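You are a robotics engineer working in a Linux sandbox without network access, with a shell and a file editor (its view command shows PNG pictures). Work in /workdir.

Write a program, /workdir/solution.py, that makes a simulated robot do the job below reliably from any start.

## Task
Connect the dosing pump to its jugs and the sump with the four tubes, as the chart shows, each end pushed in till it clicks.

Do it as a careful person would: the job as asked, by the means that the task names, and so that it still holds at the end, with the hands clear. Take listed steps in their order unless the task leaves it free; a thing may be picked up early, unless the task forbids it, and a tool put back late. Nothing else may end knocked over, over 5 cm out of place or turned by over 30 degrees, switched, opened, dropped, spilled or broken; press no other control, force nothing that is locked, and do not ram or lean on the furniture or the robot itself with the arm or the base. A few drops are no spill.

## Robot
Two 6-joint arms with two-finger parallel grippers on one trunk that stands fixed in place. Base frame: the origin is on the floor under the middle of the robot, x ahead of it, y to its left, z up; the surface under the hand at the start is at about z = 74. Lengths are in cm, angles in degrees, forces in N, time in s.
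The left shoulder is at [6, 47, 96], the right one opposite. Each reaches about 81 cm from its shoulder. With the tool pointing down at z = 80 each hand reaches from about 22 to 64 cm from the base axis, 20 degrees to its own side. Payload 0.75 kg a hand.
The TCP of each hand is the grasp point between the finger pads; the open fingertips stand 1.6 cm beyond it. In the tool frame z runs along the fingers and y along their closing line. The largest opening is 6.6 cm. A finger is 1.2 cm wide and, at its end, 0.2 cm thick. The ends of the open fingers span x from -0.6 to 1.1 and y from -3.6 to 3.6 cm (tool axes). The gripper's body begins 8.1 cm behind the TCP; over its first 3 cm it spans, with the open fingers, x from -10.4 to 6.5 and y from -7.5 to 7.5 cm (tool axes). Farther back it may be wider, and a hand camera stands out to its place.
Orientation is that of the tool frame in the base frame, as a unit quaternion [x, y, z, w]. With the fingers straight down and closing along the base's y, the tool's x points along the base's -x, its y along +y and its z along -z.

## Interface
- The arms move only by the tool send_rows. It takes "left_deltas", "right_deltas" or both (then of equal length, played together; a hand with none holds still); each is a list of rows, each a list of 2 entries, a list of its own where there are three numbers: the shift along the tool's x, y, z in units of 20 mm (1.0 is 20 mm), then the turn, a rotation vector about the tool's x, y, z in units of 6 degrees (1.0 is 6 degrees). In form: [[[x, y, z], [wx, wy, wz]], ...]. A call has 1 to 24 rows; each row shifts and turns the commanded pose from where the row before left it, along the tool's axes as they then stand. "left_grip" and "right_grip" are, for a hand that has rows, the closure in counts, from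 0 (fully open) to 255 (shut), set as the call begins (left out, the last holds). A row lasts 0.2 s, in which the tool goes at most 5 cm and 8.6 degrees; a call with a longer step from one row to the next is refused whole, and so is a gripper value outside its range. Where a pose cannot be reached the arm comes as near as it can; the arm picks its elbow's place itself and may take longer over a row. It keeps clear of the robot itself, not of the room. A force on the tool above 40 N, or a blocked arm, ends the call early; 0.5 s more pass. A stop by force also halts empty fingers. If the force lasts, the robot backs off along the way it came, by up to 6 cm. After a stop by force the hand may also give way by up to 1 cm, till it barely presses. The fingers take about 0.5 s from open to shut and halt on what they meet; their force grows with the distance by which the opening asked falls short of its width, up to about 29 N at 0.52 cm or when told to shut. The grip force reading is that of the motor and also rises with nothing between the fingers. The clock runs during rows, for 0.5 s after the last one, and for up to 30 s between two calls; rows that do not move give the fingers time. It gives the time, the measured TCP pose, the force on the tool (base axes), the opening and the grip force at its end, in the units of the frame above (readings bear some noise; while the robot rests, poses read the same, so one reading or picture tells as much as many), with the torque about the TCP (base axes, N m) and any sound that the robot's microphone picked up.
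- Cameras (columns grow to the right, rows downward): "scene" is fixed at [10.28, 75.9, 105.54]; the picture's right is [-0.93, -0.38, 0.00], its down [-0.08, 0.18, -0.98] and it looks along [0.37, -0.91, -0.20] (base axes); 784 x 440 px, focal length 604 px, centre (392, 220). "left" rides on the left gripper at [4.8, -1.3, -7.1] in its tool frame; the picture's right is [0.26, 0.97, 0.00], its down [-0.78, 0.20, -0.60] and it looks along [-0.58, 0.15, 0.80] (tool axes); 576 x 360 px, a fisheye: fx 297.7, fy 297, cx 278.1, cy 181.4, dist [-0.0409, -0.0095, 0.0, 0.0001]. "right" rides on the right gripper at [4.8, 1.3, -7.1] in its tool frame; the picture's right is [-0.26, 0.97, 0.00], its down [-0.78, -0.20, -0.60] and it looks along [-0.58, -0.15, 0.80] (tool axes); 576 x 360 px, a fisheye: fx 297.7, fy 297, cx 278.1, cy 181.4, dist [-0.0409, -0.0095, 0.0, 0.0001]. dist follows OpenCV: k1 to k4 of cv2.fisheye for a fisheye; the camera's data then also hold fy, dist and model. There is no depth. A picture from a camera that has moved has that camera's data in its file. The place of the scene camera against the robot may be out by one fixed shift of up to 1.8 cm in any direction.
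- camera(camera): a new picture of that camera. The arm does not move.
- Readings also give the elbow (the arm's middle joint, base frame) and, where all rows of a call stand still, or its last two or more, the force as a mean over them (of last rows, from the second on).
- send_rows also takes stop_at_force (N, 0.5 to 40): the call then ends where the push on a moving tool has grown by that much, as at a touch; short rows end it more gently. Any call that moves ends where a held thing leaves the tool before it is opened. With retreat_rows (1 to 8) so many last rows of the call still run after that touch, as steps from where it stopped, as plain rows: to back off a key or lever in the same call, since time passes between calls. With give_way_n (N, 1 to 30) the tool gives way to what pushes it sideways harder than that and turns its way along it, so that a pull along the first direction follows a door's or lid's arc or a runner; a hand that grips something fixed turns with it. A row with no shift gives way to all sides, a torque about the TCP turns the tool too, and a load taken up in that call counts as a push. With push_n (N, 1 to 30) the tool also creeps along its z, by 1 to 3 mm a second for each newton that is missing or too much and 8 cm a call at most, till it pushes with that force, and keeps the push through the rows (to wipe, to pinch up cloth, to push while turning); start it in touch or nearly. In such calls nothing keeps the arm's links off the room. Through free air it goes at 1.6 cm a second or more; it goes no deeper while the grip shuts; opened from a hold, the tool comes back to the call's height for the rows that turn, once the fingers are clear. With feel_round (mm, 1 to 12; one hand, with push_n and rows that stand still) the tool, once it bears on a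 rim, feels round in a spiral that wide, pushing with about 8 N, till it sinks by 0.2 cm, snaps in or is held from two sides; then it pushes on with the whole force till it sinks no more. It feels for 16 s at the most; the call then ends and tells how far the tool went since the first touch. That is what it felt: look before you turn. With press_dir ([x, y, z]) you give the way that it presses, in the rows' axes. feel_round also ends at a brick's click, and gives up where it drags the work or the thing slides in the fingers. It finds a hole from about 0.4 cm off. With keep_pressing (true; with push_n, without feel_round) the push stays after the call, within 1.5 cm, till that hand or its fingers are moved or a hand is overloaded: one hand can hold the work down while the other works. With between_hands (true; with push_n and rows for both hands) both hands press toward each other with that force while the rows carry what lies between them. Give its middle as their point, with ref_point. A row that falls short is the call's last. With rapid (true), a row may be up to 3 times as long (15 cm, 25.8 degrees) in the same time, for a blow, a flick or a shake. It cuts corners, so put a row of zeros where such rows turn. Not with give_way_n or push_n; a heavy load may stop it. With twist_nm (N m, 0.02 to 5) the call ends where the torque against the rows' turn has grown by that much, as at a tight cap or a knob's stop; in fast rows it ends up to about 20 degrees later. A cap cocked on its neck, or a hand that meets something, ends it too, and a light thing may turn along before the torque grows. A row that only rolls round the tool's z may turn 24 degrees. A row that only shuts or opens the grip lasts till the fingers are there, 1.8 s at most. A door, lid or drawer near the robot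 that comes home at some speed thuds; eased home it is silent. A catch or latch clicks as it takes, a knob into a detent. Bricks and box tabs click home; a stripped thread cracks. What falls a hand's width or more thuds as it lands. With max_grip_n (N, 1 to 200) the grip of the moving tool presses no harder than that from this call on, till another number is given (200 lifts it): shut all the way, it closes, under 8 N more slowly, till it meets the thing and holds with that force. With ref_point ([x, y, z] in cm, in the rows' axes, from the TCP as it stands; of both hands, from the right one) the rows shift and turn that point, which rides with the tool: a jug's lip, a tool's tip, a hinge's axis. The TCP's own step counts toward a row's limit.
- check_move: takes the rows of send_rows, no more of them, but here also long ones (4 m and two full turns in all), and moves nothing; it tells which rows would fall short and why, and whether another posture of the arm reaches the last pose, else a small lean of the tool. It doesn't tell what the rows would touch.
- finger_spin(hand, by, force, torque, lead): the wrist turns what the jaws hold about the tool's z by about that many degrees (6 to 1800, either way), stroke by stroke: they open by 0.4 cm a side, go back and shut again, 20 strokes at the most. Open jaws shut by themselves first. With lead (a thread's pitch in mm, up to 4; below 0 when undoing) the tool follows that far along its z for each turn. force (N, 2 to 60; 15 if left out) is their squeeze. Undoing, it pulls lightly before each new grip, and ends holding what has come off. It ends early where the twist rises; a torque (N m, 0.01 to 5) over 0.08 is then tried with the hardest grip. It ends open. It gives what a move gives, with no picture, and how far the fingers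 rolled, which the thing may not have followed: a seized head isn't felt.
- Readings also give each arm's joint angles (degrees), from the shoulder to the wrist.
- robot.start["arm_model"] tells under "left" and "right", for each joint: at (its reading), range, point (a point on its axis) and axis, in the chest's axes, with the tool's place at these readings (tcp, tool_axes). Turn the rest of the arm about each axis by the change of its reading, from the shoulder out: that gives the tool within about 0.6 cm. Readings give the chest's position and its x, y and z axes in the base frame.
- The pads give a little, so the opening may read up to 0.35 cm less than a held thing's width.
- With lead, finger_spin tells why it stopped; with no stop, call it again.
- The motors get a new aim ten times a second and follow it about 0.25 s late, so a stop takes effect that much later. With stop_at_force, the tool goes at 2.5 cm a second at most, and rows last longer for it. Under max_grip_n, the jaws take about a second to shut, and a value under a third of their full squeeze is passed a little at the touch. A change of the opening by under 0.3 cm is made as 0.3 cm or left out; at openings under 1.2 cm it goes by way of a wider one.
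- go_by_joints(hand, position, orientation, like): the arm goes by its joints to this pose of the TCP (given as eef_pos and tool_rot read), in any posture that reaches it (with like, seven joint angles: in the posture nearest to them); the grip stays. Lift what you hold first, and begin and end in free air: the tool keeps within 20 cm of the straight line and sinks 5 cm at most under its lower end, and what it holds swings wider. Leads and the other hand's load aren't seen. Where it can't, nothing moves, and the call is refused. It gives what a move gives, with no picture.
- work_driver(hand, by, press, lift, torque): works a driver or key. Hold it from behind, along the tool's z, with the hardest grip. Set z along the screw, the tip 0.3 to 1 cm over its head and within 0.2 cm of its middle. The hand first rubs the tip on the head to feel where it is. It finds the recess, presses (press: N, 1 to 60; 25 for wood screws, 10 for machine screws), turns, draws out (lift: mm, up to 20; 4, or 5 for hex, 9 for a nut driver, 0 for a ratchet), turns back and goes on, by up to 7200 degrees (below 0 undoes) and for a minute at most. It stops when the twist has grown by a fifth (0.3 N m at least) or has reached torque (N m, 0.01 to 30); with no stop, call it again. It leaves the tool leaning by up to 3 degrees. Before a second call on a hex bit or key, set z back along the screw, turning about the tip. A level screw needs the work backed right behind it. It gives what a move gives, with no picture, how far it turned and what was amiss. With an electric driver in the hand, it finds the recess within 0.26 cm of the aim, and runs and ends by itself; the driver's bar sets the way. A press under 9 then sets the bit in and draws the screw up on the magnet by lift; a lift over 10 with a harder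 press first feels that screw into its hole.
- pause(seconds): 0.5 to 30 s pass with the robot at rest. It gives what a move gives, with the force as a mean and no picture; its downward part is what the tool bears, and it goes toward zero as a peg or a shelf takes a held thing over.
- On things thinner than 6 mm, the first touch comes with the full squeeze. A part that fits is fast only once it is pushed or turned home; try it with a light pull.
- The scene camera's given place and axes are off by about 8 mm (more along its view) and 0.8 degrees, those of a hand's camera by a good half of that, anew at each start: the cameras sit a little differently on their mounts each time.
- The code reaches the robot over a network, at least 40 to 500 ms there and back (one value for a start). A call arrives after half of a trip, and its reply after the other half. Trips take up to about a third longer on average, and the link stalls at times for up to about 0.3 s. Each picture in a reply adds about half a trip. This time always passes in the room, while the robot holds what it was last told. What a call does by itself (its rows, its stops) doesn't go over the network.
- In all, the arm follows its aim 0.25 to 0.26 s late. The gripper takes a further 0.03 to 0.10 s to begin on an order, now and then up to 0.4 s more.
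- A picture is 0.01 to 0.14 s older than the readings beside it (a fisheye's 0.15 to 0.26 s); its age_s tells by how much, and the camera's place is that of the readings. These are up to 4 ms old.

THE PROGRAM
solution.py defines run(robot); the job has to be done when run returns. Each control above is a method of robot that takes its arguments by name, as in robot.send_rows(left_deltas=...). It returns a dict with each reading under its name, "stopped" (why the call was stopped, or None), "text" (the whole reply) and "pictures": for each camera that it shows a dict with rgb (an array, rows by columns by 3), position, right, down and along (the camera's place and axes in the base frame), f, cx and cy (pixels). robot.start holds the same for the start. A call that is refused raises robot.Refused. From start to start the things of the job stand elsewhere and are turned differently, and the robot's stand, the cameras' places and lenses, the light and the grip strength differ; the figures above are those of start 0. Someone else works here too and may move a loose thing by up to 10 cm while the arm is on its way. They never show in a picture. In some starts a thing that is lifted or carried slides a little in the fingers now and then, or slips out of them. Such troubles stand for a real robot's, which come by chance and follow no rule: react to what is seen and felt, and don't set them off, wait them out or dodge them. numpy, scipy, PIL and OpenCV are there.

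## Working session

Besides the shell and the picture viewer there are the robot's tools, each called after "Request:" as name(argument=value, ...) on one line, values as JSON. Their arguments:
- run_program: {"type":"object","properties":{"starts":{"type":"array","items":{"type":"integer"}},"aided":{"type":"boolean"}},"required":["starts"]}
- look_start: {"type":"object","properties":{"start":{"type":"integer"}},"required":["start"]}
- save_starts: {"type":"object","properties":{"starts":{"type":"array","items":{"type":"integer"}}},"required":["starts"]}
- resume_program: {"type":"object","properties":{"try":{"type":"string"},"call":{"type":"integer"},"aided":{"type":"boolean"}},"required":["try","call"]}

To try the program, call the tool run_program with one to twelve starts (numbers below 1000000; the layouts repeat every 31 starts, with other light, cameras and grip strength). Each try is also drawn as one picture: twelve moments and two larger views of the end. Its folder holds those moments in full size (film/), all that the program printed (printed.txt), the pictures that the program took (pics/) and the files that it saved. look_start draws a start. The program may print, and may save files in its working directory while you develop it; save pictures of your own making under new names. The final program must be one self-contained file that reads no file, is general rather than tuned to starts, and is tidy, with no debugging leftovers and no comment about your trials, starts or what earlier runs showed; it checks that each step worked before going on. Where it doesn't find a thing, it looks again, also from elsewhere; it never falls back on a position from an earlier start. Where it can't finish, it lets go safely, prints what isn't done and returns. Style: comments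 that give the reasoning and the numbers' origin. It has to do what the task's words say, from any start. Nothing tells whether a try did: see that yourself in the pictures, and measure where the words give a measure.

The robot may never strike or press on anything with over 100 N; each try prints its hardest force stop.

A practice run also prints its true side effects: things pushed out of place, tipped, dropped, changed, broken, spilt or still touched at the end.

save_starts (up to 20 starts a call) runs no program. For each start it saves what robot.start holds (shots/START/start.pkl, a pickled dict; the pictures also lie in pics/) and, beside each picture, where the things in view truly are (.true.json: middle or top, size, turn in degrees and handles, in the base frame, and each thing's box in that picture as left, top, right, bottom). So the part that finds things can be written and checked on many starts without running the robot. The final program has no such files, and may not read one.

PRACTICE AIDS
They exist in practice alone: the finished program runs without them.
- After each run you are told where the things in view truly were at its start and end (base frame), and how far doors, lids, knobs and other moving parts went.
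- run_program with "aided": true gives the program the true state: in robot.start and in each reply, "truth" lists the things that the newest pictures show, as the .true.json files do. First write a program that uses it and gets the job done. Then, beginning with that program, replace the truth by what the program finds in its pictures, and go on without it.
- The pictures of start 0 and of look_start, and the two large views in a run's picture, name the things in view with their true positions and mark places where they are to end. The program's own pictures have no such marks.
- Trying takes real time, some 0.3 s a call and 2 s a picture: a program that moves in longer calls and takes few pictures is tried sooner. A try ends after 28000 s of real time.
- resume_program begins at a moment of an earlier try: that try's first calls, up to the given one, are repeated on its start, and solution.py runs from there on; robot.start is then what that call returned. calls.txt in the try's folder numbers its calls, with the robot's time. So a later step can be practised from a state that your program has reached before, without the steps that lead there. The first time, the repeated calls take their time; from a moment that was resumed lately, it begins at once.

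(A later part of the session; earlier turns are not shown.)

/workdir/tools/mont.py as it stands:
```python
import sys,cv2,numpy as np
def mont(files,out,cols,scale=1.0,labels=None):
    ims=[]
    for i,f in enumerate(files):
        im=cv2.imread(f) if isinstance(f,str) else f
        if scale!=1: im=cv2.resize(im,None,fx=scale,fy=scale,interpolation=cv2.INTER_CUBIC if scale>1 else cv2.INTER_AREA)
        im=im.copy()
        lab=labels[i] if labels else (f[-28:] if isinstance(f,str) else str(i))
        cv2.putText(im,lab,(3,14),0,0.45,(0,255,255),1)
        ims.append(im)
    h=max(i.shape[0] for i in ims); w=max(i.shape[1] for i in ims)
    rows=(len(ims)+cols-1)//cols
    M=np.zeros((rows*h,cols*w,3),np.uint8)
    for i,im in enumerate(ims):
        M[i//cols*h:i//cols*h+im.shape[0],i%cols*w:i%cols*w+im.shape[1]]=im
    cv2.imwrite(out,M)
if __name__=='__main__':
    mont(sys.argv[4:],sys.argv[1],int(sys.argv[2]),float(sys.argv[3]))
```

```bash
cd /workdir; cat > solution.py <<'E'
import numpy as np, os, time, sys
from scipy.spatial.transform import Rotation as Rot
np.set_printoptions(precision=2,suppress=True,linewidth=200)
def pose(r,h): return np.array(r[h+'_eef_pos']),Rot.from_quat(r[h+'_tool_rot']).as_matrix()
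def rows(p0,R0,p1,R1):
    rv=Rot.from_matrix(R0.T@R1).as_rotvec()
    n=int(max(1,np.ceil(np.linalg.norm(p1-p0)/3),np.ceil(np.degrees(np.linalg.norm(rv))/7)))
    out=[];R=R0
    for i in range(n):
        out.append([list(R.T@(p1-p0)/n/2),list(np.degrees(rv)/n/6)])
        R=R@Rot.from_rotvec(rv/n).as_matrix()
    return out
DOWN=np.array([[-1,0,0],[0,1,0],[0,0,-1.]])
def run(robot):
    print(os.getcwd(),os.listdir('.'),os.path.exists('/workdir/tools'),sys.version,os.cpu_count())
    print([m for m in dir(robot) if not m.startswith('_')])
    r=robot.start
    print(r.keys())
    p,R=pose(r,'left')
    for tgt,RR in [([29,8.7,88],DOWN),([29,8.7,82],DOWN),([29,8.7,78.5],DOWN),([29,8.7,92],DOWN),([46,24,92],DOWN),([46,24,88],DOWN),([46,24,94],DOWN),([47,-2,90],DOWN),([47,-2,85],DOWN)]:
        tgt=np.array(tgt,float)
        t=time.time()
        r=robot.send_rows(left_deltas=rows(p,R,tgt,RR))
        p,R=tgt,RR
        pm,Rm=pose(r,'left')
        print(tgt,pm-tgt,np.degrees(Rot.from_matrix(R.T@Rm).as_rotvec()),r['clock'],list(r.get('pictures',{})),time.time()-t)
        t=time.time()
        c=robot.camera(camera='left')
        print(time.time()-t,c.keys())
    print(r['text']); print(c['text'])
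    print(r.get('truth'))
    print(robot.check_move(left_deltas=[[[0,-10,0],[0,0,0]]]))
    r=robot.send_rows(left_deltas=[[[0,0,-2],[0,0,0]]]*2,left_grip=255)
    print(r['text'])
    c=robot.camera(camera='left')
    r=robot.send_rows(left_deltas=[[[0,0,0],[0,0,0]]]*2,left_grip=128)
    print(r['text'])
    c=robot.camera(camera='left')
    r=robot.pause(seconds=1)
    print(r['text'])
E
```

```text
(no output)
```

Request:
run_program(starts=[0], aided=true)

```text
start 0: the program ran to its end; ended at 18 s after 24 calls; force stops 0; side effects: none; picture: runs/004_start0/film.png
truly, at the start (base frame, cm): red dosing tube middle [35.8, 4.9, 74.3]; red tube plug middle [29.0, -4.7, 74.8], turned -19.0 degrees; red tube plug middle [33.3, -6.3, 74.8], turned 158.0 degrees; blue dosing tube middle [30.5, 20.3, 74.4]; blue tube plug middle [28.7, 8.7, 74.8], turned -179.0 degrees; blue tube plug middle [33.3, 8.9, 74.8], turned 6.0 degrees; red dosing tube middle [28.1, -34.3, 74.4]; red tube plug middle [26.5, -22.7, 74.8], turned -2.0 degrees; red tube plug middle [31.1, -23.0, 74.8], turned 175.0 degrees; blue dosing tube middle [38.5, -32.1, 74.4]; blue tube plug middle [37.3, -20.5, 74.8], turned 173.0 degrees; blue tube plug middle [41.9, -20.9, 74.8], turned -2.0 degrees; nano sump middle [50.9, -29.0, 79.3], turned -88.0 degrees; twin dosing pump middle [52.0, -5.0, 78.0], turned -85.0 degrees; buffer jug middle [50.6, 12.3, 79.9], turned -107.0 degrees; calcium jug middle [50.6, 24.3, 79.9], turned -91.0 degrees
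truly, at the end (base frame, cm): red dosing tube middle [35.8, 4.9, 74.3]; red tube plug middle [29.0, -4.7, 74.8], turned -19.0 degrees; red tube plug middle [33.3, -6.3, 74.8], turned 158.0 degrees; blue dosing tube middle [30.5, 20.3, 74.4]; blue tube plug middle [28.7, 8.7, 74.8], turned -179.0 degrees; blue tube plug middle [33.3, 8.9, 74.8], turned 6.0 degrees; red dosing tube middle [28.1, -34.3, 74.4]; red tube plug middle [26.5, -22.7, 74.8], turned -2.0 degrees; red tube plug middle [31.1, -23.0, 74.8], turned 175.0 degrees; blue dosing tube middle [38.5, -32.1, 74.4]; blue tube plug middle [37.3, -20.5, 74.8], turned 173.0 degrees; blue tube plug middle [41.9, -20.9, 74.8], turned -2.0 degrees; buffer jug middle [50.6, 12.3, 79.9], turned -107.0 degrees; twin dosing pump middle [52.0, -5.0, 78.0], turned -85.0 degrees; calcium jug middle [50.6, 24.3, 79.9], turned -91.0 degrees; tubing chart middle [73.5, 5.6, 87.3], turned -91.0 degrees
'pictures': {}}
clock: 14.6
left_eef_pos: [46.54, 4.98, 91.32]
left_tool_rot: [0.002, 1.0, 0.001, -0.006]
left_wrist_force: [-4.4, 4.3, 0.4]
left_moment: [-0.04, -0.05, -0.07]
left_grip_width: 0.0
left_finger_force: 22.8
left_joint angles: [45.9, 61.9, 0.0, 15.7, 0.5, 102.9, 45.8]
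left_elbow: [26.41, 25.99, 104.9]
left hand out of reach, approached as far as the arm can: row 2 (row 2: the arm is stretched; short by 2.9 cm and 0.0 degrees)
right_eef_pos: [35.58, -21.88, 102.15]
right_tool_rot: [-0.001, 1.0, -0.005, -0.009]
right_wrist_force: [0.0, 0.4, 0.4]
right_moment: [-0.02, 0.01, -0.03]
right_grip_width: 6.6
right_finger_force: 0.2
right_joint angles: [40.2, 6.6, 0.0, 89.1, 0.2, 85.4, 40.1]
right_elbow: [13.12, -40.99, 125.1]
left joints allow a turn about the tool's z of: [220.0, -130.0]
chest position: [0.03, -0.0, 96.0]
chest axes: [[1.0, 0.0, 0.0], [0.0, 1.0, 0.0], [0.0, 0.0, 1.0]]
clock: 15.9
left_eef_pos: [46.59, 4.91, 91.51]
left_tool_rot: [0.002, 1.0, -0.002, -0.004]
left_wrist_force: [-4.5, 3.7, 0.2]
left_mean force: [-4.34, 4.5, 0.38]
left_moment: [0.0, -0.05, 0.01]
left_grip_width: 3.3
left_finger_force: 0.0
left_joint angles: [45.9, 62.0, 0.0, 15.2, 0.5, 103.0, 45.8]
left_elbow: [26.4, 25.98, 104.79]
right_eef_pos: [35.58, -21.88, 102.15]
right_tool_rot: [-0.001, 1.0, -0.005, -0.009]
right_wrist_force: [0.7, 0.8, 0.1]
right_mean force: [0.34, 0.51, 0.36]
right_moment: [-0.01, -0.02, -0.03]
right_grip_width: 6.6
right_finger_force: 0.1
right_joint angles: [40.2, 6.6, 0.0, 89.1, 0.2, 85.4, 40.1]
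right_elbow: [13.12, -40.99, 125.1]
left joints allow a turn about the tool's z of: [220.0, -130.0]
chest position: [0.03, -0.0, 96.0]
chest axes: [[1.0, 0.0, 0.0], [0.0, 1.0, 0.0], [0.0, 0.0, 1.0]]
clock: 17.5
left_eef_pos: [46.6, 4.9, 91.52]
left_tool_rot: [0.002, 1.0, -0.002, -0.004]
left_wrist_force: [-3.3, 3.3, 1.3]
left_mean force: [-4.03, 4.1, 0.71]
left_moment: [0.01, -0.05, 0.01]
left_grip_width: 3.3
left_finger_force: 0.0
left_joint angles: [45.9, 62.0, 0.0, 15.1, 0.5, 103.0, 45.8]
left_elbow: [26.4, 25.98, 104.79]
right_eef_pos: [35.58, -21.88, 102.14]
right_tool_rot: [-0.001, 1.0, -0.005, -0.009]
right_wrist_force: [0.3, -0.3, -0.6]
right_mean force: [0.32, 0.24, 0.26]
right_moment: [-0.03, 0.0, -0.03]
right_grip_width: 6.6
right_finger_force: 0.0
right_joint angles: [40.2, 6.6, 0.0, 89.2, 0.2, 85.5, 40.1]
right_elbow: [13.12, -40.99, 125.1]
chest position: [0.03, -0.0, 96.0]
chest axes: [[1.0, 0.0, 0.0], [0.0, 1.0, 0.0], [0.0, 0.0, 1.0]]
```

```bash
cd /workdir; ls runs/004_start0 runs/004_start0/pics; head -c 6000 runs/004_start0/printed.txt | cut -c1-900; cat runs/004_start0/calls.txt | cut -c1-200 | head -30
```

```text
runs/004_start0:
calls.txt
film
film.png
pics
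printed.txt
solution.py

runs/004_start0/pics:
000_left.json
000_left.png
000_right.json
000_right.png
000_scene.json
000_scene.png
002_left.json
002_left.png
004_left.json
004_left.png
006_left.json
006_left.png
009_left.json
009_left.png
011_left.json
011_left.png
013_left.json
013_left.png
015_left.json
015_left.png
018_left.json
018_left.png
020_left.json
020_left.png
023_left.json
023_left.png
025_left.json
025_left.png
/workdir/runs/004_start0 ['.link', 'solution.py', 'printed.txt', 'pics'] True 3.13.15 (main, Aug  5 2026, 12:25:43) [GCC 15.3.0] 2
['Refused', 'start']
dict_keys(['stopped', 'text', 'clock', 'left_eef_pos', 'left_tool_rot', 'left_wrist_force', 'left_moment', 'left_grip_width', 'left_finger_force', 'left_joint angles', 'left_elbow', 'right_eef_pos', 'right_tool_rot', 'right_wrist_force', 'right_moment', 'right_grip_width', 'right_finger_force', 'right_joint angles', 'right_elbow', 'chest position', 'chest axes', 'truth', 'pictures', 'arm_model'])
[29.   8.7 88. ] [-0.04 -0.31  0.65] [ 0.69 -0.34  0.11] 2.0 [] 1.348179817199707
0.7859008312225342 dict_keys(['stopped', 'text', 'taken', 'truth', 'pictures'])
[29.   8.7 82. ] [ 0.03 -0.29  0.7 ] [ 0.8  -0.34  0.  ] 3.0 [] 0.6892354488372803
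0.6814665794372559 dict_keys(['stopped', 'text', 'taken', 'truth', 'pictures'])
[29.   8.7 78.5] [ 0.11 -0.44  0.73] [ 0.8  -0.46 -0.11] 4.1 [] 0.6754183769226074
0.7020864486694336 dict_keys(['stopped', 'text', 'taken', 'truth', 'pictures'])
[29.   8.7 92. ] [-0.25  0.31 -1.04] [-0.92  0.69  0.  ] 5.8 [] 1.102245807647705
0.824193000793457 dict_keys(['stopped', 'text', 'taken', 'truth', 'pictures'])
[46. 24. 92.] [-0.25  0.04  0.15] [ 0.46  0.34 -0.34] 8.1 [] 1.2504591941833496
0.8084001541137695 dict_keys(['stopped', 'text', 'taken', 'truth', 'pictures'])
[46. 24. 88.] [ 0.17 -0.21  0.42] [ 0.8  -0.23 -0.46] 9.1 [] 0.6461348533630371
0.6550612449645996 dict_keys(['stopped', 'text', 'taken', 'truth', 'pictures'])
[46. 24. 94.] [-0.47  0.11 -1.2 ] [-0.11  1.6  -0.34] 10.2 [] 0.6644718647003174
0.7054340839385986 dict_keys(['stopped', 'text', 'taken', 'truth', 'pictures'])
[47. -2. 90.] [-0.42  6.95  0.91] [-0.11  0.8   0.23] 12.4 [] 1.3575773239135742
0.8574151992797852 dict_keys(['stopped', 'text', 'taken', 'truth', 'pictures'])
[47. -2. 85.] [-0.29  6.81  0.02] [-0.34  1.03  0.  ] 13.5 [] 0.7134063243865967
0.7954859733581543 dict_keys(['stopped', 'text', 'taken', 'truth', 'pictures'])
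clock: 13.5
left_eef_pos: [46.71, 4.81, 85.02]
left_tool_rot: [0.0, 1.0, 0.003, -0.009]
left_wrist_force: [13.6, -12.9, -1.9]
left_moment: [-0.02, 0.08, -0.09]
left_grip_width: 6.6
left_finger_force: 0.0
left_joint angles: [45.9, 60.1, 0.0, 31.5, 0.5, 89.4, 45.8]
left_elbow: [26.21, 26.2, 105.82]
right_eef_pos: [35.58, -21.87, 102.15]
right_tool_rot: [-0.001, 1.0, -0.005, -0.009]
right_wrist_force: [0.5, -0.5, 0.2]
right_moment: [-0.02, -0.04, 0.0]
right_grip_width: 6.6
right_finger_force: 0.0
right_joint angles: [40.2, 6.6, 0.0, 89.1, 0.2, 85.4, 40.1]
right_elbow: [13.12, -40.99, 125.1]
left joints allow a turn about the tool's z of: [220.0, -130.0]
chest position: [0.03, -0.0, 96.0]
chest axes: [[1.0, 0.0, 0.0], [0.0, 1.0, 0.0], [0.0, 0.0, 1.0]]
taken
[{'name': 'red dosing tube', 'centre': [35.8, 4.9, 74.3], 'corners': [[40.8, 11.1, 74.2], [37.8, 12.9, 74.2], [29.7, -2.9, 74.8], [34.0, -4.6, 74.8]], 'top_z': 74.8}, {'name': 'red tube plug', 'centre': [29.0, -4.7, 74.8], 'size': [1.5, 1.5, 4.2], 'yaw': -19.0, 'tilt': 90, 'foot_top_z': [74.0, 75.5]}, {'name': 'red tube plug', 'centre': [33.3, -6.3, 74.8], 'size': [1.5, 1.5, 4.2], 'yaw': 158.0, 'tilt': 90, 'foot_top_z': [74.0, 75.5]}, {'name': 'blue dosing tube', 'centre': [30.5, 20.3, 74.4], 'corners': [[33.2, 10.8, 74.8], [32.0, 27.9, 74.2], [28.6, 28.3, 74.2], [28.6, 10.6, 74.8]], 'top_z': 74.8}, {'name': 'blue tube plug', 'centre': [28.7, 8.7, 74.8], 'size': [1.5, 1.5, 4.2], 'yaw': -179.0, 'tilt': 90, 'foot_top_z': [74.0, 75.5]}, {'name': 'blue tube plug', 'centre': [33.3, 8.9, 74.8], 'size': [1.5, 1.5, 4.2], 'yaw': 6.0, 'tilt': 90, 'foot_top_z': [74.0, 75.5]}, {'name': 'red dosing t
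{'stopped': None, 'text': 'left hand would fall short: row 1 (row 1: joint 2 at its end (1 is at the shoulder); short by 18.6 cm and 0.0 degrees; no clear posture reaches the last pose from here)', 'left hand would fall short': 'row 1 (row 1: joint 2 at its end (1 is at the shoulder); short by 18.6 cm and 0.0 degrees; no clear posture reaches the last pose from here)', 'truth': [{'name': 'red dosing tube', 'centre': [35.8, 4.9, 74.3], 'corners': [[40.8, 11.1, 74.2], [37.8, 12.9, 74.2], [29.7, -2.9, 74.8], [34.0, -4.6, 74.8]], 'top_z': 74.8}, {'name': 'red tube plug', 'centre': [29.0, -4.7, 74.8], 'size': [1.5, 1.5, 4.2], 'yaw': -19.0, 'tilt': 90, 'foot_top_z': [74.0, 75.5]}, {'name': 'red tube plug', 'centre': [33.3, -6.3, 74.8], 'size': [1.5, 1.5, 4.2], 'yaw': 158.0, 'tilt': 90, 'foot_top_z': [74.0, 75.5]}, {'name': 'blue dosing tube', 'centre': [30.5, 20.3, 74.4], 'corners': [[33.2, 10
1 2.0 s send_rows
2 2.0 s camera
3 3.0 s send_rows
4 3.1 s camera
5 4.1 s send_rows
6 4.2 s camera
7 5.8 s send_rows
8 5.8 s camera
9 8.1 s send_rows
10 8.1 s camera
11 9.1 s send_rows
12 9.2 s camera
13 10.2 s send_rows
14 10.3 s camera
15 12.4 s send_rows
16 12.4 s camera
17 13.5 s send_rows
18 13.5 s camera
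19 13.6 s check_move
20 14.6 s send_rows
21 14.7 s camera
22 15.9 s send_rows
23 15.9 s camera
24 17.5 s pause
```

```bash
cd /workdir; P=runs/004_start0/pics; python3 tools/mont.py v/a.png 3 1.1 $P/{002,004,006,011,013,018,020,023,025}_left.png; python3 - <<'E'
import cv2
a=cv2.imread('/workdir/runs/004_start0/pics/006_left.png')
cv2.imwrite('/workdir/v/b.png',cv2.resize(a,None,fx=2.5,fy=2.5,interpolation=cv2.INTER_CUBIC))
E
```

```text
(no output)
```

View /workdir/v/a.png

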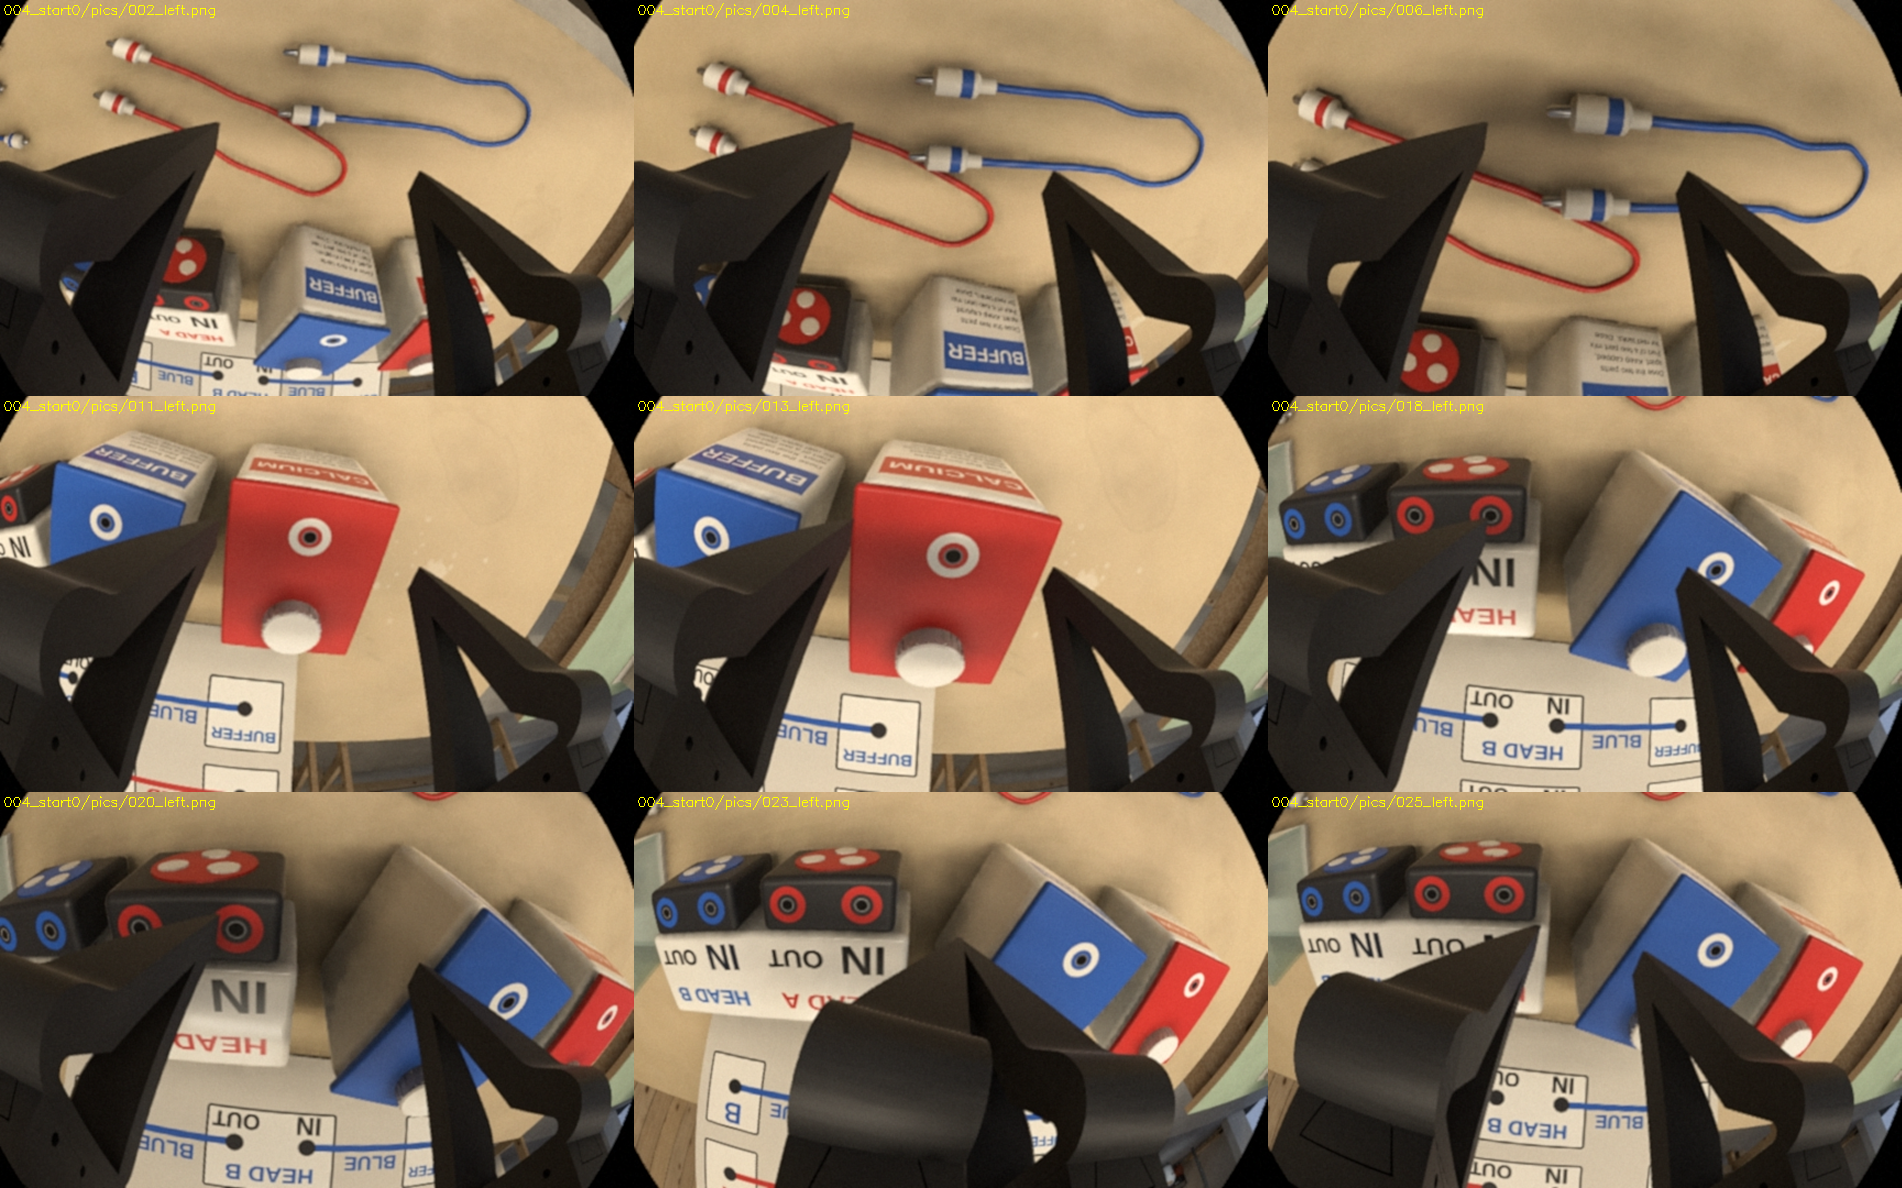

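View /workdir/v/b.png

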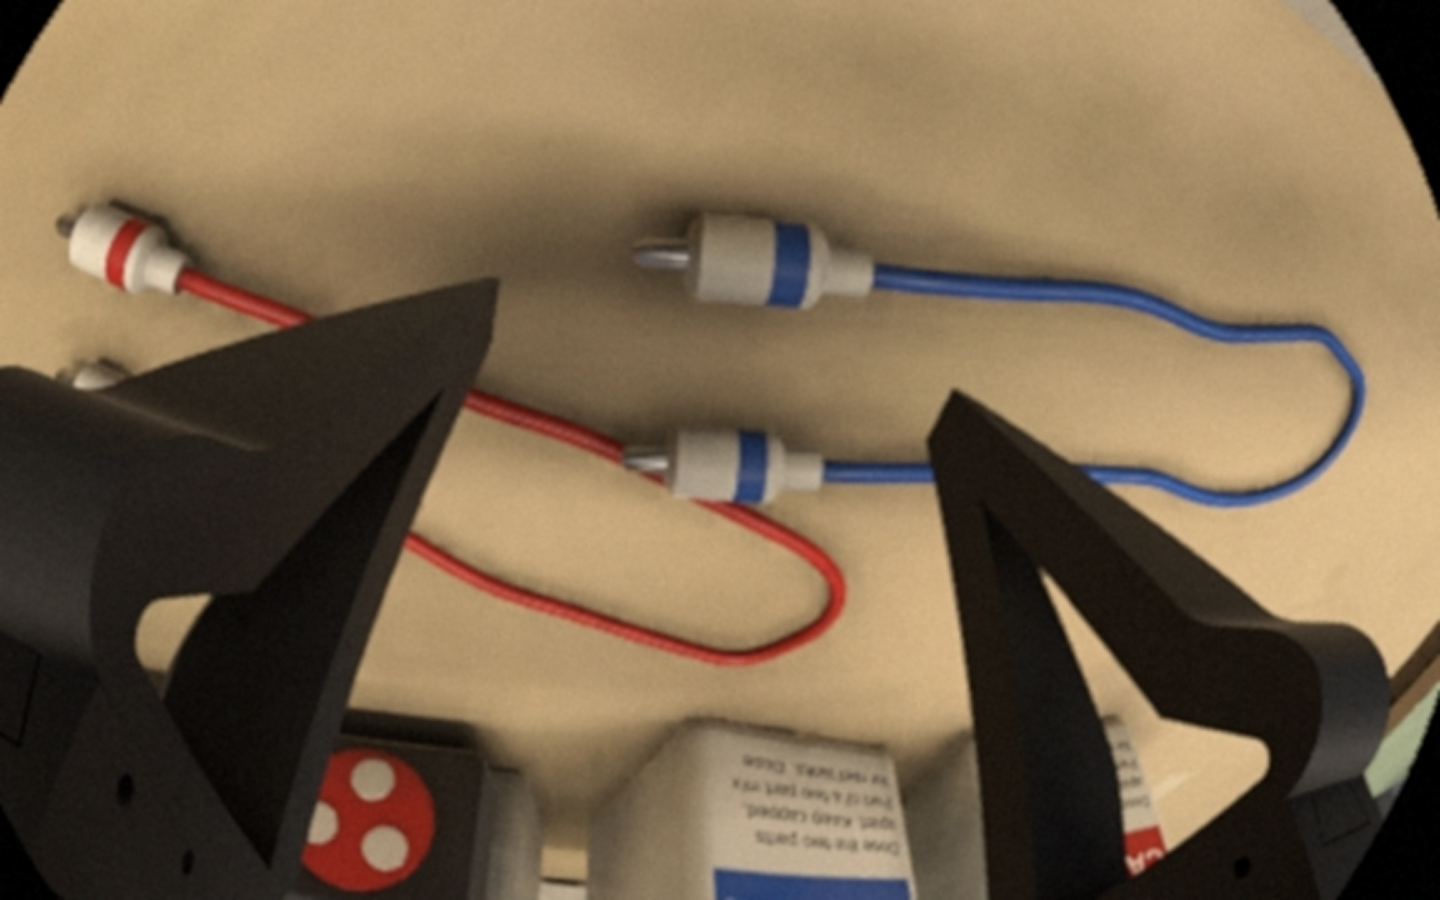

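```bash
cd /workdir; python3 - <<'E'
import pickle,numpy as np
from scipy.spatial.transform import Rotation as Rot
np.set_printoptions(precision=3,suppress=True,linewidth=200)
for s in [0,1,5]:
  d=pickle.load(open(f'shots/{s}/start.pkl','rb'))
  for h in ['left','right']:
    m=d['arm_model'][h]
    P=np.array(m['point']);A=np.array(m['axis']);q=np.radians(m['at']);t=np.array(m['tcp']);T=np.array(m['tool_axes']).T
    for i in range(6,-1,-1):
        if i==2: continue
        R=Rot.from_rotvec(-q[i]*A[i]/np.linalg.norm(A[i])).as_matrix()
        for j in range(i+1,7):
            P[j]=P[i]+R@(P[j]-P[i]);A[j]=R@A[j]
        t=P[i]+R@(t-P[i]);T=R@T
    if s==0: print(h);print(np.c_[P,A]);print(t);print(T)
    else: print(P[3:].ravel(),t)
for s in range(31):
  d=pickle.load(open(f'shots/{s}/start.pkl','rb'))
  o=[]
  for h in ['left','right']:
    c=d['pictures'][h];R=Rot.from_quat(d[h+'_tool_rot']).as_matrix();p=np.array(d[h+'_eef_pos'])
    o+= [R.T@(c['position']-p),R.T@c['along'],np.array([c['f'],c['fy'],c['cx'],c['cy']]).round(0),c['dist'][:2]]
  if s<8 or s>27: print(s,*o[:4],*o[4:6],c['rgb'].shape,c.get('model'))
E
```

```text
left
[[ 6.    47.    -4.8    0.     0.    -1.   ]
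 [ 6.    47.     0.    -0.     1.     0.   ]
 [ 6.    47.     0.     0.     0.     0.   ]
 [11.954 46.999 29.998 -0.     1.     0.   ]
 [11.958 46.997 50.005 -0.     0.    -1.   ]
 [11.964 46.998 60.003  0.     1.     0.   ]
 [11.968 46.997 70.476 -0.     0.    -1.   ]]
[11.962 46.997 79.968]
[[ 1.     0.001 -0.001]
 [-0.001  1.    -0.   ]
 [ 0.001  0.     1.   ]]
right
[[  6.    -47.     -4.81    0.      0.      1.   ]
 [  6.    -47.      0.     -0.      1.      0.   ]
 [  6.    -47.      0.      0.      0.      0.   ]
 [ 11.956 -47.007  29.997  -0.      1.      0.   ]
 [ 11.953 -46.999  49.997   0.      0.      1.   ]
 [ 11.95  -46.999  60.002  -0.      1.     -0.   ]
 [ 11.957 -47.003  70.474  -0.     -0.      1.   ]]
[ 11.955 -47.002  79.976]
[[ 1.    -0.001 -0.001]
 [ 0.001  1.    -0.   ]
 [ 0.001 -0.     1.   ]]
[11.953 46.998 29.998 11.955 46.998 49.998 11.951 46.998 59.998 11.944 46.996 70.48 ] [11.935 46.996 79.972]
[ 11.958 -47.     29.998  11.963 -46.999  50.     11.954 -46.997  59.995  11.95  -46.995  70.477] [ 11.942 -46.999  79.97 ]
[11.953 47.004 30.    11.947 46.993 50.002 11.954 46.999 60.002 11.95  46.999 70.475] [11.949 47.008 79.978]
[ 11.954 -46.997  29.999  11.951 -47.005  49.998  11.949 -47.004  60.002  11.947 -47.     70.484] [ 11.944 -46.999  79.976]
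0 [ 4.704 -1.235 -7.119] [-0.577  0.152  0.802] [298. 297. 278. 181.] [-0.041 -0.009] [ 4.803  1.133 -7.158] [-0.578 -0.154  0.801] (360, 576, 3) fisheye
1 [ 4.881 -1.231 -7.125] [-0.576  0.153  0.803] [298. 297. 278. 181.] [-0.041 -0.009] [ 4.706  1.325 -7.151] [-0.577 -0.15   0.803] (360, 576, 3) fisheye
2 [ 4.983 -1.299 -7.038] [-0.577  0.152  0.802] [298. 297. 278. 181.] [-0.041 -0.009] [ 4.712  1.358 -7.154] [-0.576 -0.154  0.803] (360, 576, 3) fisheye
3 [ 4.839 -1.35  -7.118] [-0.576  0.151  0.804] [298. 297. 278. 181.] [-0.041 -0.009] [ 4.831  1.378 -7.172] [-0.575 -0.155  0.803] (360, 576, 3) fisheye
4 [ 4.73  -1.248 -7.1  ] [-0.576  0.154  0.803] [298. 297. 278. 181.] [-0.041 -0.009] [ 4.846  1.184 -7.173] [-0.577 -0.152  0.802] (360, 576, 3) fisheye
5 [ 4.704 -1.29  -7.173] [-0.578  0.153  0.802] [298. 297. 278. 181.] [-0.041 -0.009] [ 5.016  1.206 -7.063] [-0.579 -0.153  0.801] (360, 576, 3) fisheye
6 [ 4.78  -1.372 -7.135] [-0.576  0.152  0.804] [298. 297. 278. 181.] [-0.041 -0.009] [ 4.89   1.351 -7.169] [-0.576 -0.153  0.803] (360, 576, 3) fisheye
7 [ 4.729 -1.231 -7.126] [-0.575  0.153  0.804] [298. 297. 278. 181.] [-0.041 -0.009] [ 4.803  1.138 -7.191] [-0.576 -0.153  0.803] (360, 576, 3) fisheye
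28 [ 4.703 -1.224 -7.16 ] [-0.578  0.151  0.802] [298. 297. 278. 181.] [-0.041 -0.009] [ 4.848  1.158 -7.15 ] [-0.578 -0.155  0.801] (360, 576, 3) fisheye
29 [ 4.735 -1.334 -7.136] [-0.576  0.152  0.804] [298. 297. 278. 181.] [-0.041 -0.009] [ 4.918  1.275 -7.153] [-0.576 -0.155  0.803] (360, 576, 3) fisheye
30 [ 4.725 -1.3   -7.119] [-0.576  0.151  0.803] [298. 297. 278. 181.] [-0.041 -0.009] [ 4.851  1.225 -7.143] [-0.576 -0.153  0.803] (360, 576, 3) fisheye
```

```bash
cd /workdir; cat > tools/kin.py <<'E'
import numpy as np
from scipy.spatial.transform import Rotation as Rot
np.set_printoptions(precision=2,suppress=True,linewidth=200)
SH={'left':np.array([6,47,96.]),'right':np.array([6,-47,96.])}
L1=np.hypot(5.955,30);BETA=np.arctan2(5.955,30);L2=30.;L3=19.975
LO=np.radians([-175,-104,2,-175,-105,-175]);HI=np.radians([175,70,178,175,126,175])
def Rz(a): c,s=np.cos(a),np.sin(a);return np.array([[c,-s,0],[s,c,0],[0,0,1.]])
def Ry(a): c,s=np.cos(a),np.sin(a);return np.array([[c,0,s],[0,1,0],[-s,0,c]])
def Rx(a): c,s=np.cos(a),np.sin(a);return np.array([[1,0,0],[0,c,-s],[0,s,c]])
def fk(h,q):
    A=Rz(q[0])@Ry(q[1]);B=A@Ry(q[2]);R=B@Rz(q[3])@Ry(q[4])@Rz(q[5])
    return SH[h]+A@[5.955,0,30]+B[:,2]*L2+R[:,2]*L3,R
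def wrap(a): return (a+np.pi)%(2*np.pi)-np.pi
def ik(h,p,R,near):
    w=p-L3*R[:,2]-SH[h];r=np.hypot(w[0],w[1]);d=np.linalg.norm(w)
    c=(d*d-L1*L1-L2*L2)/(2*L1*L2)
    if abs(c)>1: return None
    b=np.arccos(c);q0=np.arctan2(w[1],w[0])
    q1=np.arctan2(r,w[2])-np.arctan2(L2*np.sin(b),L1+L2*c)-BETA;q2=b+BETA
    M=(Rz(q0)@Ry(q1+q2)).T@R
    q4=np.arccos(np.clip(M[2,2],-1,1));q3=np.arctan2(M[1,2],M[0,2]);q5=np.arctan2(M[2,1],-M[2,0])
    S=[np.array([q0,q1,q2,q3,q4,q5]),np.array([q0,q1,q2,wrap(q3+np.pi),-q4,wrap(q5+np.pi)])]
    return min(S,key=lambda s:np.abs(s-near).sum())
def pose(r,h): return np.array(r[h+'_eef_pos']),Rot.from_quat(r[h+'_tool_rot']).as_matrix()
def joints(r,h):
    q=np.radians(r[h+'_joint angles'])[[0,1,3,4,5,6]]
    return q*([-1,1,1,-1,1,-1] if h=='left' else 1)
def steps(P):
    return [[list(map(float,a[1].T@(b[0]-a[0])/2)),list(map(float,np.degrees(Rot.from_matrix(a[1].T@b[1]).as_rotvec())/6))] for a,b in zip(P,P[1:])]
def line(p0,R0,p1,R1,v=3,w=7):
    rv=Rot.from_matrix(R0.T@R1).as_rotvec()
    n=int(max(1,np.ceil(np.linalg.norm(p1-p0)/v),np.ceil(np.degrees(np.linalg.norm(rv))/w)))
    return [(p0+(p1-p0)*t,R0@Rot.from_rotvec(rv*t).as_matrix()) for t in np.linspace(0,1,n+1)]
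DOWN=np.array([[-1,0,0],[0,1,0],[0,0,-1.]])
class Arm:
    def __init__(s,robot,h):
        s.robot=robot;s.h=h;s.r=robot.start;s.p,s.R=pose(s.r,h)
    def send(s,P,grip=None,**k):
        rows=steps(P)
        for i in range(0,len(rows),24):
            a={s.h+'_deltas':rows[i:i+24]}
            if grip is not None: a[s.h+'_grip']=int(grip)
            s.r=s.robot.send_rows(**a,**k)
        s.p,s.R=P[-1]
        if s.r['stopped'] or 'reach' in s.r['text']: print('!!',s.r['stopped'],[l for l in s.r['text'].split('\n') if 'reach' in l])
        return s.r
    def go(s,p,R=None,v=3,w=7,hold=0,**k):
        P=line(s.p,s.R,np.array(p,float),s.R if R is None else R,v,w)
        return s.send(P+[P[-1]]*hold,**k)
    def goq(s,q,hold=0,**k):
        q0=ik(s.h,s.p,s.R,joints(s.r,s.h))
        n=1
        while True:
            P=[fk(s.h,q0+(q-q0)*t) for t in np.linspace(0,1,n+1)]
            a=np.array(steps(P))
            if np.linalg.norm(a[:,0],axis=1).max()<1.8 and np.linalg.norm(a[:,1],axis=1).max()<1.3 and np.abs(q-q0).max()/n<0.2: break
            n+=1
        P[0]=(s.p,s.R)
        return s.send(P+[P[-1]]*hold,**k)
    def err(s):
        q=joints(s.r,s.h);return np.degrees(ik(s.h,*pose(s.r,s.h),q)-ik(s.h,s.p,s.R,q))
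E
cat > solution.py <<'E'
import sys,pickle;sys.path.insert(0,'/workdir/tools')
from kin import *
def run(robot):
    for h in ['left','right']:
        A=Arm(robot,h)
        p,R=fk(h,joints(A.r,h));print('fk',p-A.p,np.degrees(Rot.from_matrix(R.T@A.R).as_rotvec()))
        sg=1 if h=='left' else -1
        R=Rz(-0.2*sg)@Ry(-1.0)@DOWN
        A.go([44,8*sg,100],R,hold=2,grip=255)
        q0=ik(h,A.p,A.R,joints(A.r,h));print(np.degrees(q0),A.err())
        for d in [3,0.5,0.5,-0.5,-0.5,-0.5,-0.5,-0.5,-0.5,-3,3,-3,0.3,0.3,0.3,0.3,0.3,0.3,0.3,0.3,0.3,0.3]:
            q0=q0+np.radians(d)*np.array([1,1,-1,1,1,1])
            A.goq(q0,hold=1)
            print(d,A.err(),A.r[h+'_wrist_force'],A.r[h+'_moment'])
        A.r=robot.pause(seconds=2);print('p',A.err())
        A.r=robot.pause(seconds=5);print('p',A.err())
        A.go([35,30*sg,105],DOWN)
E
```

```text
(no output)
```

Request:
run_program(starts=[0,1])

```text
start 0: the program ran to its end; ended at 71 s after 52 calls; force stops 0; side effects: none; picture: runs/005_start0/film.png
truly, at the start (base frame, cm): red dosing tube middle [35.8, 4.9, 74.3]; red tube plug middle [29.0, -4.7, 74.8], turned -19.0 degrees; red tube plug middle [33.3, -6.3, 74.8], turned 158.0 degrees; blue dosing tube middle [30.5, 20.3, 74.4]; blue tube plug middle [28.7, 8.7, 74.8], turned -179.0 degrees; blue tube plug middle [33.3, 8.9, 74.8], turned 6.0 degrees; red dosing tube middle [28.1, -34.3, 74.4]; red tube plug middle [26.5, -22.7, 74.8], turned -2.0 degrees; red tube plug middle [31.1, -23.0, 74.8], turned 175.0 degrees; blue dosing tube middle [38.5, -32.1, 74.4]; blue tube plug middle [37.3, -20.5, 74.8], turned 173.0 degrees; blue tube plug middle [41.9, -20.9, 74.8], turned -2.0 degrees; nano sump middle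 [50.9, -29.0, 79.3], turned -88.0 degrees; twin dosing pump middle [52.0, -5.0, 78.0], turned -85.0 degrees; buffer jug middle [50.6, 12.3, 79.9], turned -107.0 degrees; calcium jug middle [50.6, 24.3, 79.9], turned -91.0 degrees
truly, at the end (base frame, cm): red dosing tube middle [35.8, 4.9, 74.3]; red tube plug middle [29.0, -4.7, 74.8], turned -19.0 degrees; red tube plug middle [33.3, -6.3, 74.8], turned 158.0 degrees; blue dosing tube middle [30.5, 20.3, 74.4]; blue tube plug middle [28.7, 8.7, 74.8], turned -179.0 degrees; blue tube plug middle [33.3, 8.9, 74.8], turned 6.0 degrees; red dosing tube middle [28.1, -34.3, 74.4]; red tube plug middle [26.5, -22.7, 74.8], turned -2.0 degrees; red tube plug middle [31.1, -23.0, 74.8], turned 175.0 degrees; blue dosing tube middle [38.5, -32.1, 74.4]; blue tube plug middle [37.3, -20.5, 74.8], turned 173.0 degrees; blue tube plug middle [41.9, -20.9, 74.8], turned -2.0 degrees; nano sump middle [50.9, -29.0, 79.3], turned -88.0 degrees; calcium jug middle [50.6, 24.3, 79.9], turned -91.0 degrees; buffer jug middle [50.6, 12.3, 79.9], turned -107.0 degrees; twin dosing pump middle [52.0, -5.0, 78.0], turned -85.0 degrees
01  0.1  -0.41] [-4.0, 5.3, 0.6] [-0.05, 0.03, -0.05]
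0.3 [-0.3  -0.42  0.63 -0.21  0.03 -0.53] [-4.5, 6.5, -0.7] [-0.13, 0.11, 0.01]
0.3 [-0.06 -0.56  0.74 -0.43 -0.4  -0.41] [-3.6, 6.7, -0.3] [-0.07, 0.06, 0.13]
0.3 [-0.31 -0.45  0.49 -0.43 -0.02 -0.05] [-4.2, 5.7, 0.5] [-0.06, 0.06, 0.0]
0.3 [-0.25 -0.33  0.46 -0.39 -0.08 -0.53] [-4.5, 5.5, -1.0] [-0.13, 0.04, 0.04]
0.3 [-0.09 -0.46  0.57 -0.52 -0.36 -0.46] [-4.7, 6.7, -1.3] [-0.15, 0.08, 0.0]
p [-0.13 -0.37  0.39 -0.49 -0.02 -0.43]
p [-0.06 -0.36  0.29 -0.56 -0.14 -0.34]
fk [ 0.02 -0.02 -0.04] [-0.09  0.    0.08]
[ 58.88  16.59  97.53 -67.2   42.24  90.87] [-0.41 -0.32 -0.25  0.15  0.02 -0.44]
3 [-0.04 -0.21  0.77 -0.67  0.09 -0.13] [-2.4, -6.7, -0.5] [-0.1, -0.06, 0.14]
0.5 [-0.25 -0.1   0.59 -0.68  0.25 -0.02] [-3.0, -6.9, 0.5] [-0.06, -0.03, 0.13]
0.5 [-0.37 -0.06  0.21  0.09 -0.   -0.62] [-2.2, -5.8, -0.3] [-0.04, -0.03, 0.13]
-0.5 [ 0.13  0.39 -0.09 -0.14  0.11  0.25] [0.3, 1.7, 0.6] [-0.02, 0.01, -0.1]
-0.5 [ 0.48  0.97 -0.57  0.13  0.49  0.21] [3.1, 5.3, -0.9] [0.04, 0.07, -0.13]
-0.5 [ 0.38  1.29 -0.82  0.53  0.62 -0.49] [3.7, 7.7, -1.4] [-0.02, 0.04, -0.05]
-0.5 [ 0.45  1.24 -0.57  0.06  0.57  0.22] [3.0, 7.8, -2.1] [0.04, 0.04, -0.12]
-0.5 [ 0.42  1.2  -0.56  0.05  0.41  0.49] [2.8, 7.3, -1.8] [0.06, 0.04, -0.16]
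-0.5 [ 0.44  1.23 -0.54 -0.23  0.46  0.4 ] [3.0, 7.0, -1.2] [0.08, 0.06, -0.09]
-3 [ 0.13  1.   -0.27 -0.03  0.29  0.7 ] [4.1, 7.2, -2.0] [0.07, 0.06, -0.15]
3 [-0.34 -0.26  0.5  -0.43 -0.07 -0.15] [-3.5, -6.2, 0.7] [0.0, -0.04, 0.09]
-3 [ 0.21  0.81 -0.11  0.01  0.15  0.56] [5.3, 5.8, -1.1] [0.11, 0.09, -0.13]
0.3 [-0.09  0.34  0.33 -0.05  0.15 -0.11] [0.6, -0.2, -2.0] [0.09, 0.0, 0.05]
0.3 [-0.34  0.03  0.66 -0.31  0.21 -0.05] [-0.6, -2.9, -2.5] [0.05, -0.04, 0.13]
0.3 [-0.38 -0.31  0.48 -0.13  0.08 -0.37] [-3.0, -5.8, -1.0] [-0.06, -0.09, 0.13]
0.3 [-0.3  -0.36  0.5  -0.4   0.02 -0.46] [-3.5, -6.3, -0.5] [-0.05, -0.06, 0.11]
0.3 [-0.36 -0.44  0.51 -0.06 -0.05 -0.6 ] [-2.3, -5.9, 0.2] [-0.07, -0.07, 0.08]
0.3 [-0.43 -0.3   0.47 -0.14 -0.04 -0.3 ] [-2.0, -5.3, 1.2] [-0.03, 0.04, 0.08]
0.3 [-0.38 -0.12  0.24 -0.07  0.09 -0.49] [-3.5, -6.2, -0.6] [0.04, -0.03, 0.09]
0.3 [-0.45 -0.2   0.24  0.22  0.09 -0.93] [-3.4, -6.9, -0.6] [-0.01, -0.05, 0.12]
0.3 [-0.19 -0.1   0.36 -0.47  0.25 -0.15] [-2.4, -6.0, -0.4] [0.0, 0.05, 0.09]
0.3 [-0.35 -0.17  0.31 -0.24  0.27 -0.25] [-3.6, -6.2, -0.1] [-0.11, -0.07, -0.02]
p [-0.35 -0.19  0.32 -0.31  0.11 -0.26]
p [-0.34 -0.11  0.07  0.06  0.09 -0.56]

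start 1: the program ran to its end; ended at 79 s after 52 calls; force stops 0; side effects: none; picture: runs/005_start1/film.png
truly, at the start (base frame, cm): red dosing tube middle [42.1, 14.3, 74.5]; red tube plug middle [42.3, 2.1, 74.8], turned -8.0 degrees; red tube plug middle [50.5, 5.5, 74.8], turned 28.0 degrees; blue dosing tube middle [38.5, 9.7, 74.4]; blue tube plug middle [33.5, -0.9, 74.8], turned 165.0 degrees; blue tube plug middle [38.0, -2.0, 74.8], turned 123.0 degrees; red dosing tube middle [36.7, -28.2, 74.5]; red tube plug middle [33.0, -16.5, 74.8], turned 8.0 degrees; red tube plug middle [38.2, -17.0, 74.8], turned -37.0 degrees; blue dosing tube middle [42.7, -26.4, 74.8]; blue tube plug middle [45.4, -15.5, 74.7], turned 171.0 degrees; blue tube plug middle [48.2, -16.5, 74.8], turned 161.0 degrees; buffer jug middle [58.1, 17.8, 79.9], turned -92.0 degrees; calcium jug middle [58.0, 28.2, 79.9], turned -91.0 degrees; twin dosing pump middle [57.0, -0.2, 78.0], turned -89.0 degrees; nano sump middle [57.8, -22.3, 79.3], turned -86.0 degrees
truly, at the end (base frame, cm): red dosing tube middle [42.1, 14.3, 74.5]; red tube plug middle [42.3, 2.1, 74.8], turned -8.0 degrees; red tube plug middle [50.5, 5.5, 74.8], turned 28.0 degrees; blue dosing tube middle [38.5, 9.7, 74.4]; blue tube plug middle [33.5, -0.9, 74.8], turned 165.0 degrees; blue tube plug middle [38.0, -2.0, 74.8], turned 123.0 degrees; red dosing tube middle [36.7, -28.2, 74.5]; red tube plug middle [33.0, -16.5, 74.8], turned 8.0 degrees; red tube plug middle [38.2, -17.0, 74.8], turned -37.0 degrees; blue dosing tube middle [42.7, -26.4, 74.8]; blue tube plug middle [45.4, -15.5, 74.7], turned 171.0 degrees; blue tube plug middle [48.2, -16.5, 74.8], turned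 161.0 degrees; calcium jug middle [58.0, 28.2, 79.9], turned -91.0 degrees; nano sump middle [57.8, -22.3, 79.3], turned -86.0 degrees; buffer jug middle [58.1, 17.8, 79.9], turned -92.0 degrees
51  0.72 -0.09  0.13 -0.34] [-3.7, 5.8, 0.2] [-0.11, 0.05, 0.0]
0.3 [-0.2  -0.34  0.61 -0.08  0.13 -0.25] [-3.1, 5.2, 0.2] [0.02, -0.02, 0.1]
0.3 [-0.11 -0.35  0.29 -0.75 -0.02  0.21] [-4.1, 5.7, -0.3] [-0.1, -0.05, -0.06]
0.3 [-0.26 -0.55  0.49 -0.15 -0.02 -0.14] [-1.7, 3.6, 1.2] [0.05, 0.0, 0.05]
0.3 [-0.12 -0.63  0.64 -0.55 -0.11  0.14] [-3.5, 5.2, -0.3] [0.01, -0.04, 0.07]
0.3 [-0.3  -0.47  0.63 -0.19  0.   -0.21] [-4.1, 5.9, 0.3] [0.0, 0.07, -0.08]
p [-0.28 -0.44  0.58 -0.06  0.   -0.28]
p [-0.26 -0.38  0.42 -0.07  0.08 -0.29]
fk [ 0.03 -0.02 -0.03] [ 0.02 -0.08  0.07]
[ 58.88  16.59  97.53 -67.2   42.24  90.87] [ 0.38 -0.4  -0.21  0.25 -0.12  0.08]
3 [ 0.12 -0.34  0.69  0.16 -0.04 -0.31] [-2.8, -7.3, -0.7] [-0.03, -0.03, 0.13]
0.5 [-0.21 -0.26  0.55  0.08 -0.07  0.11] [-2.5, -7.4, -0.6] [0.07, -0.06, 0.09]
0.5 [-0.27 -0.38  0.52  0.2  -0.13 -0.53] [-2.9, -7.2, -1.2] [-0.08, -0.11, 0.13]
-0.5 [ 0.21  0.13  0.08  0.36 -0.23  0.13] [0.4, -0.4, -1.8] [0.09, 0.01, 0.04]
-0.5 [ 0.22  0.67 -0.21  0.35 -0.18  0.16] [1.6, 5.4, -0.6] [0.06, -0.03, 0.02]
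-0.5 [ 0.26  1.13 -0.77  0.86  0.41  0.12] [3.0, 8.3, -0.7] [0.08, 0.04, -0.16]
-0.5 [ 0.23  1.19 -0.74  0.75  0.14 -0.08] [4.0, 8.5, -1.6] [0.04, 0.03, -0.11]
-0.5 [ 0.2   1.14 -0.66  0.9   0.11 -0.1 ] [3.6, 9.0, 0.1] [0.09, 0.04, -0.16]
-0.5 [ 0.34  1.11 -0.64  0.42  0.19  0.03] [3.9, 8.0, -0.6] [0.03, 0.08, -0.13]
-3 [ 0.07  0.9  -0.3   0.44 -0.14  0.48] [4.4, 7.1, -1.6] [0.06, 0.07, -0.14]
3 [-0.08 -0.46  0.81  0.06 -0.08 -0.3 ] [-4.4, -6.8, 0.3] [-0.06, -0.07, 0.14]
-3 [ 0.08  1.15 -0.69  0.79  0.06 -0.07] [5.0, 7.2, -1.8] [0.08, 0.08, -0.15]
0.3 [-0.2   0.82 -0.31  0.52 -0.03 -0.2 ] [2.9, 3.5, -1.3] [0.05, -0.05, 0.06]
0.3 [-0.32  0.6  -0.21  0.47 -0.08 -0.32] [2.2, 1.8, -0.6] [-0.07, 0.02, 0.02]
0.3 [-0.35  0.21  0.16  0.26 -0.08 -0.43] [-0.7, -4.0, -1.9] [-0.04, -0.08, 0.11]
0.3 [-0.26 -0.03  0.42  0.13 -0.1  -0.21] [-2.8, -6.4, 0.4] [-0.05, -0.06, 0.14]
0.3 [-0.28 -0.19  0.2   0.78  0.09 -0.56] [-3.6, -7.2, -1.0] [0.05, -0.02, 0.06]
0.3 [-0.17 -0.27  0.48  0.24 -0.03 -0.03] [-2.6, -7.0, 0.6] [-0.02, 0.03, 0.1]
0.3 [-0.38 -0.31  0.37  0.41 -0.25 -0.29] [-2.6, -6.8, -1.0] [0.01, -0.04, 0.07]
0.3 [-0.39 -0.44  0.45  0.6  -0.2  -0.59] [-3.0, -7.3, -0.4] [0.01, -0.07, 0.13]
0.3 [-0.21 -0.46  0.71  0.22 -0.2  -0.42] [-3.3, -6.8, 1.0] [0.0, 0.05, 0.09]
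0.3 [-0.32 -0.38  0.58  0.37 -0.11 -0.28] [-3.2, -6.0, 0.9] [0.02, 0.06, 0.04]
p [-0.26 -0.31  0.44  0.35  0.01 -0.19]
p [-0.3  -0.31  0.31  0.48 -0.12 -0.43]
```

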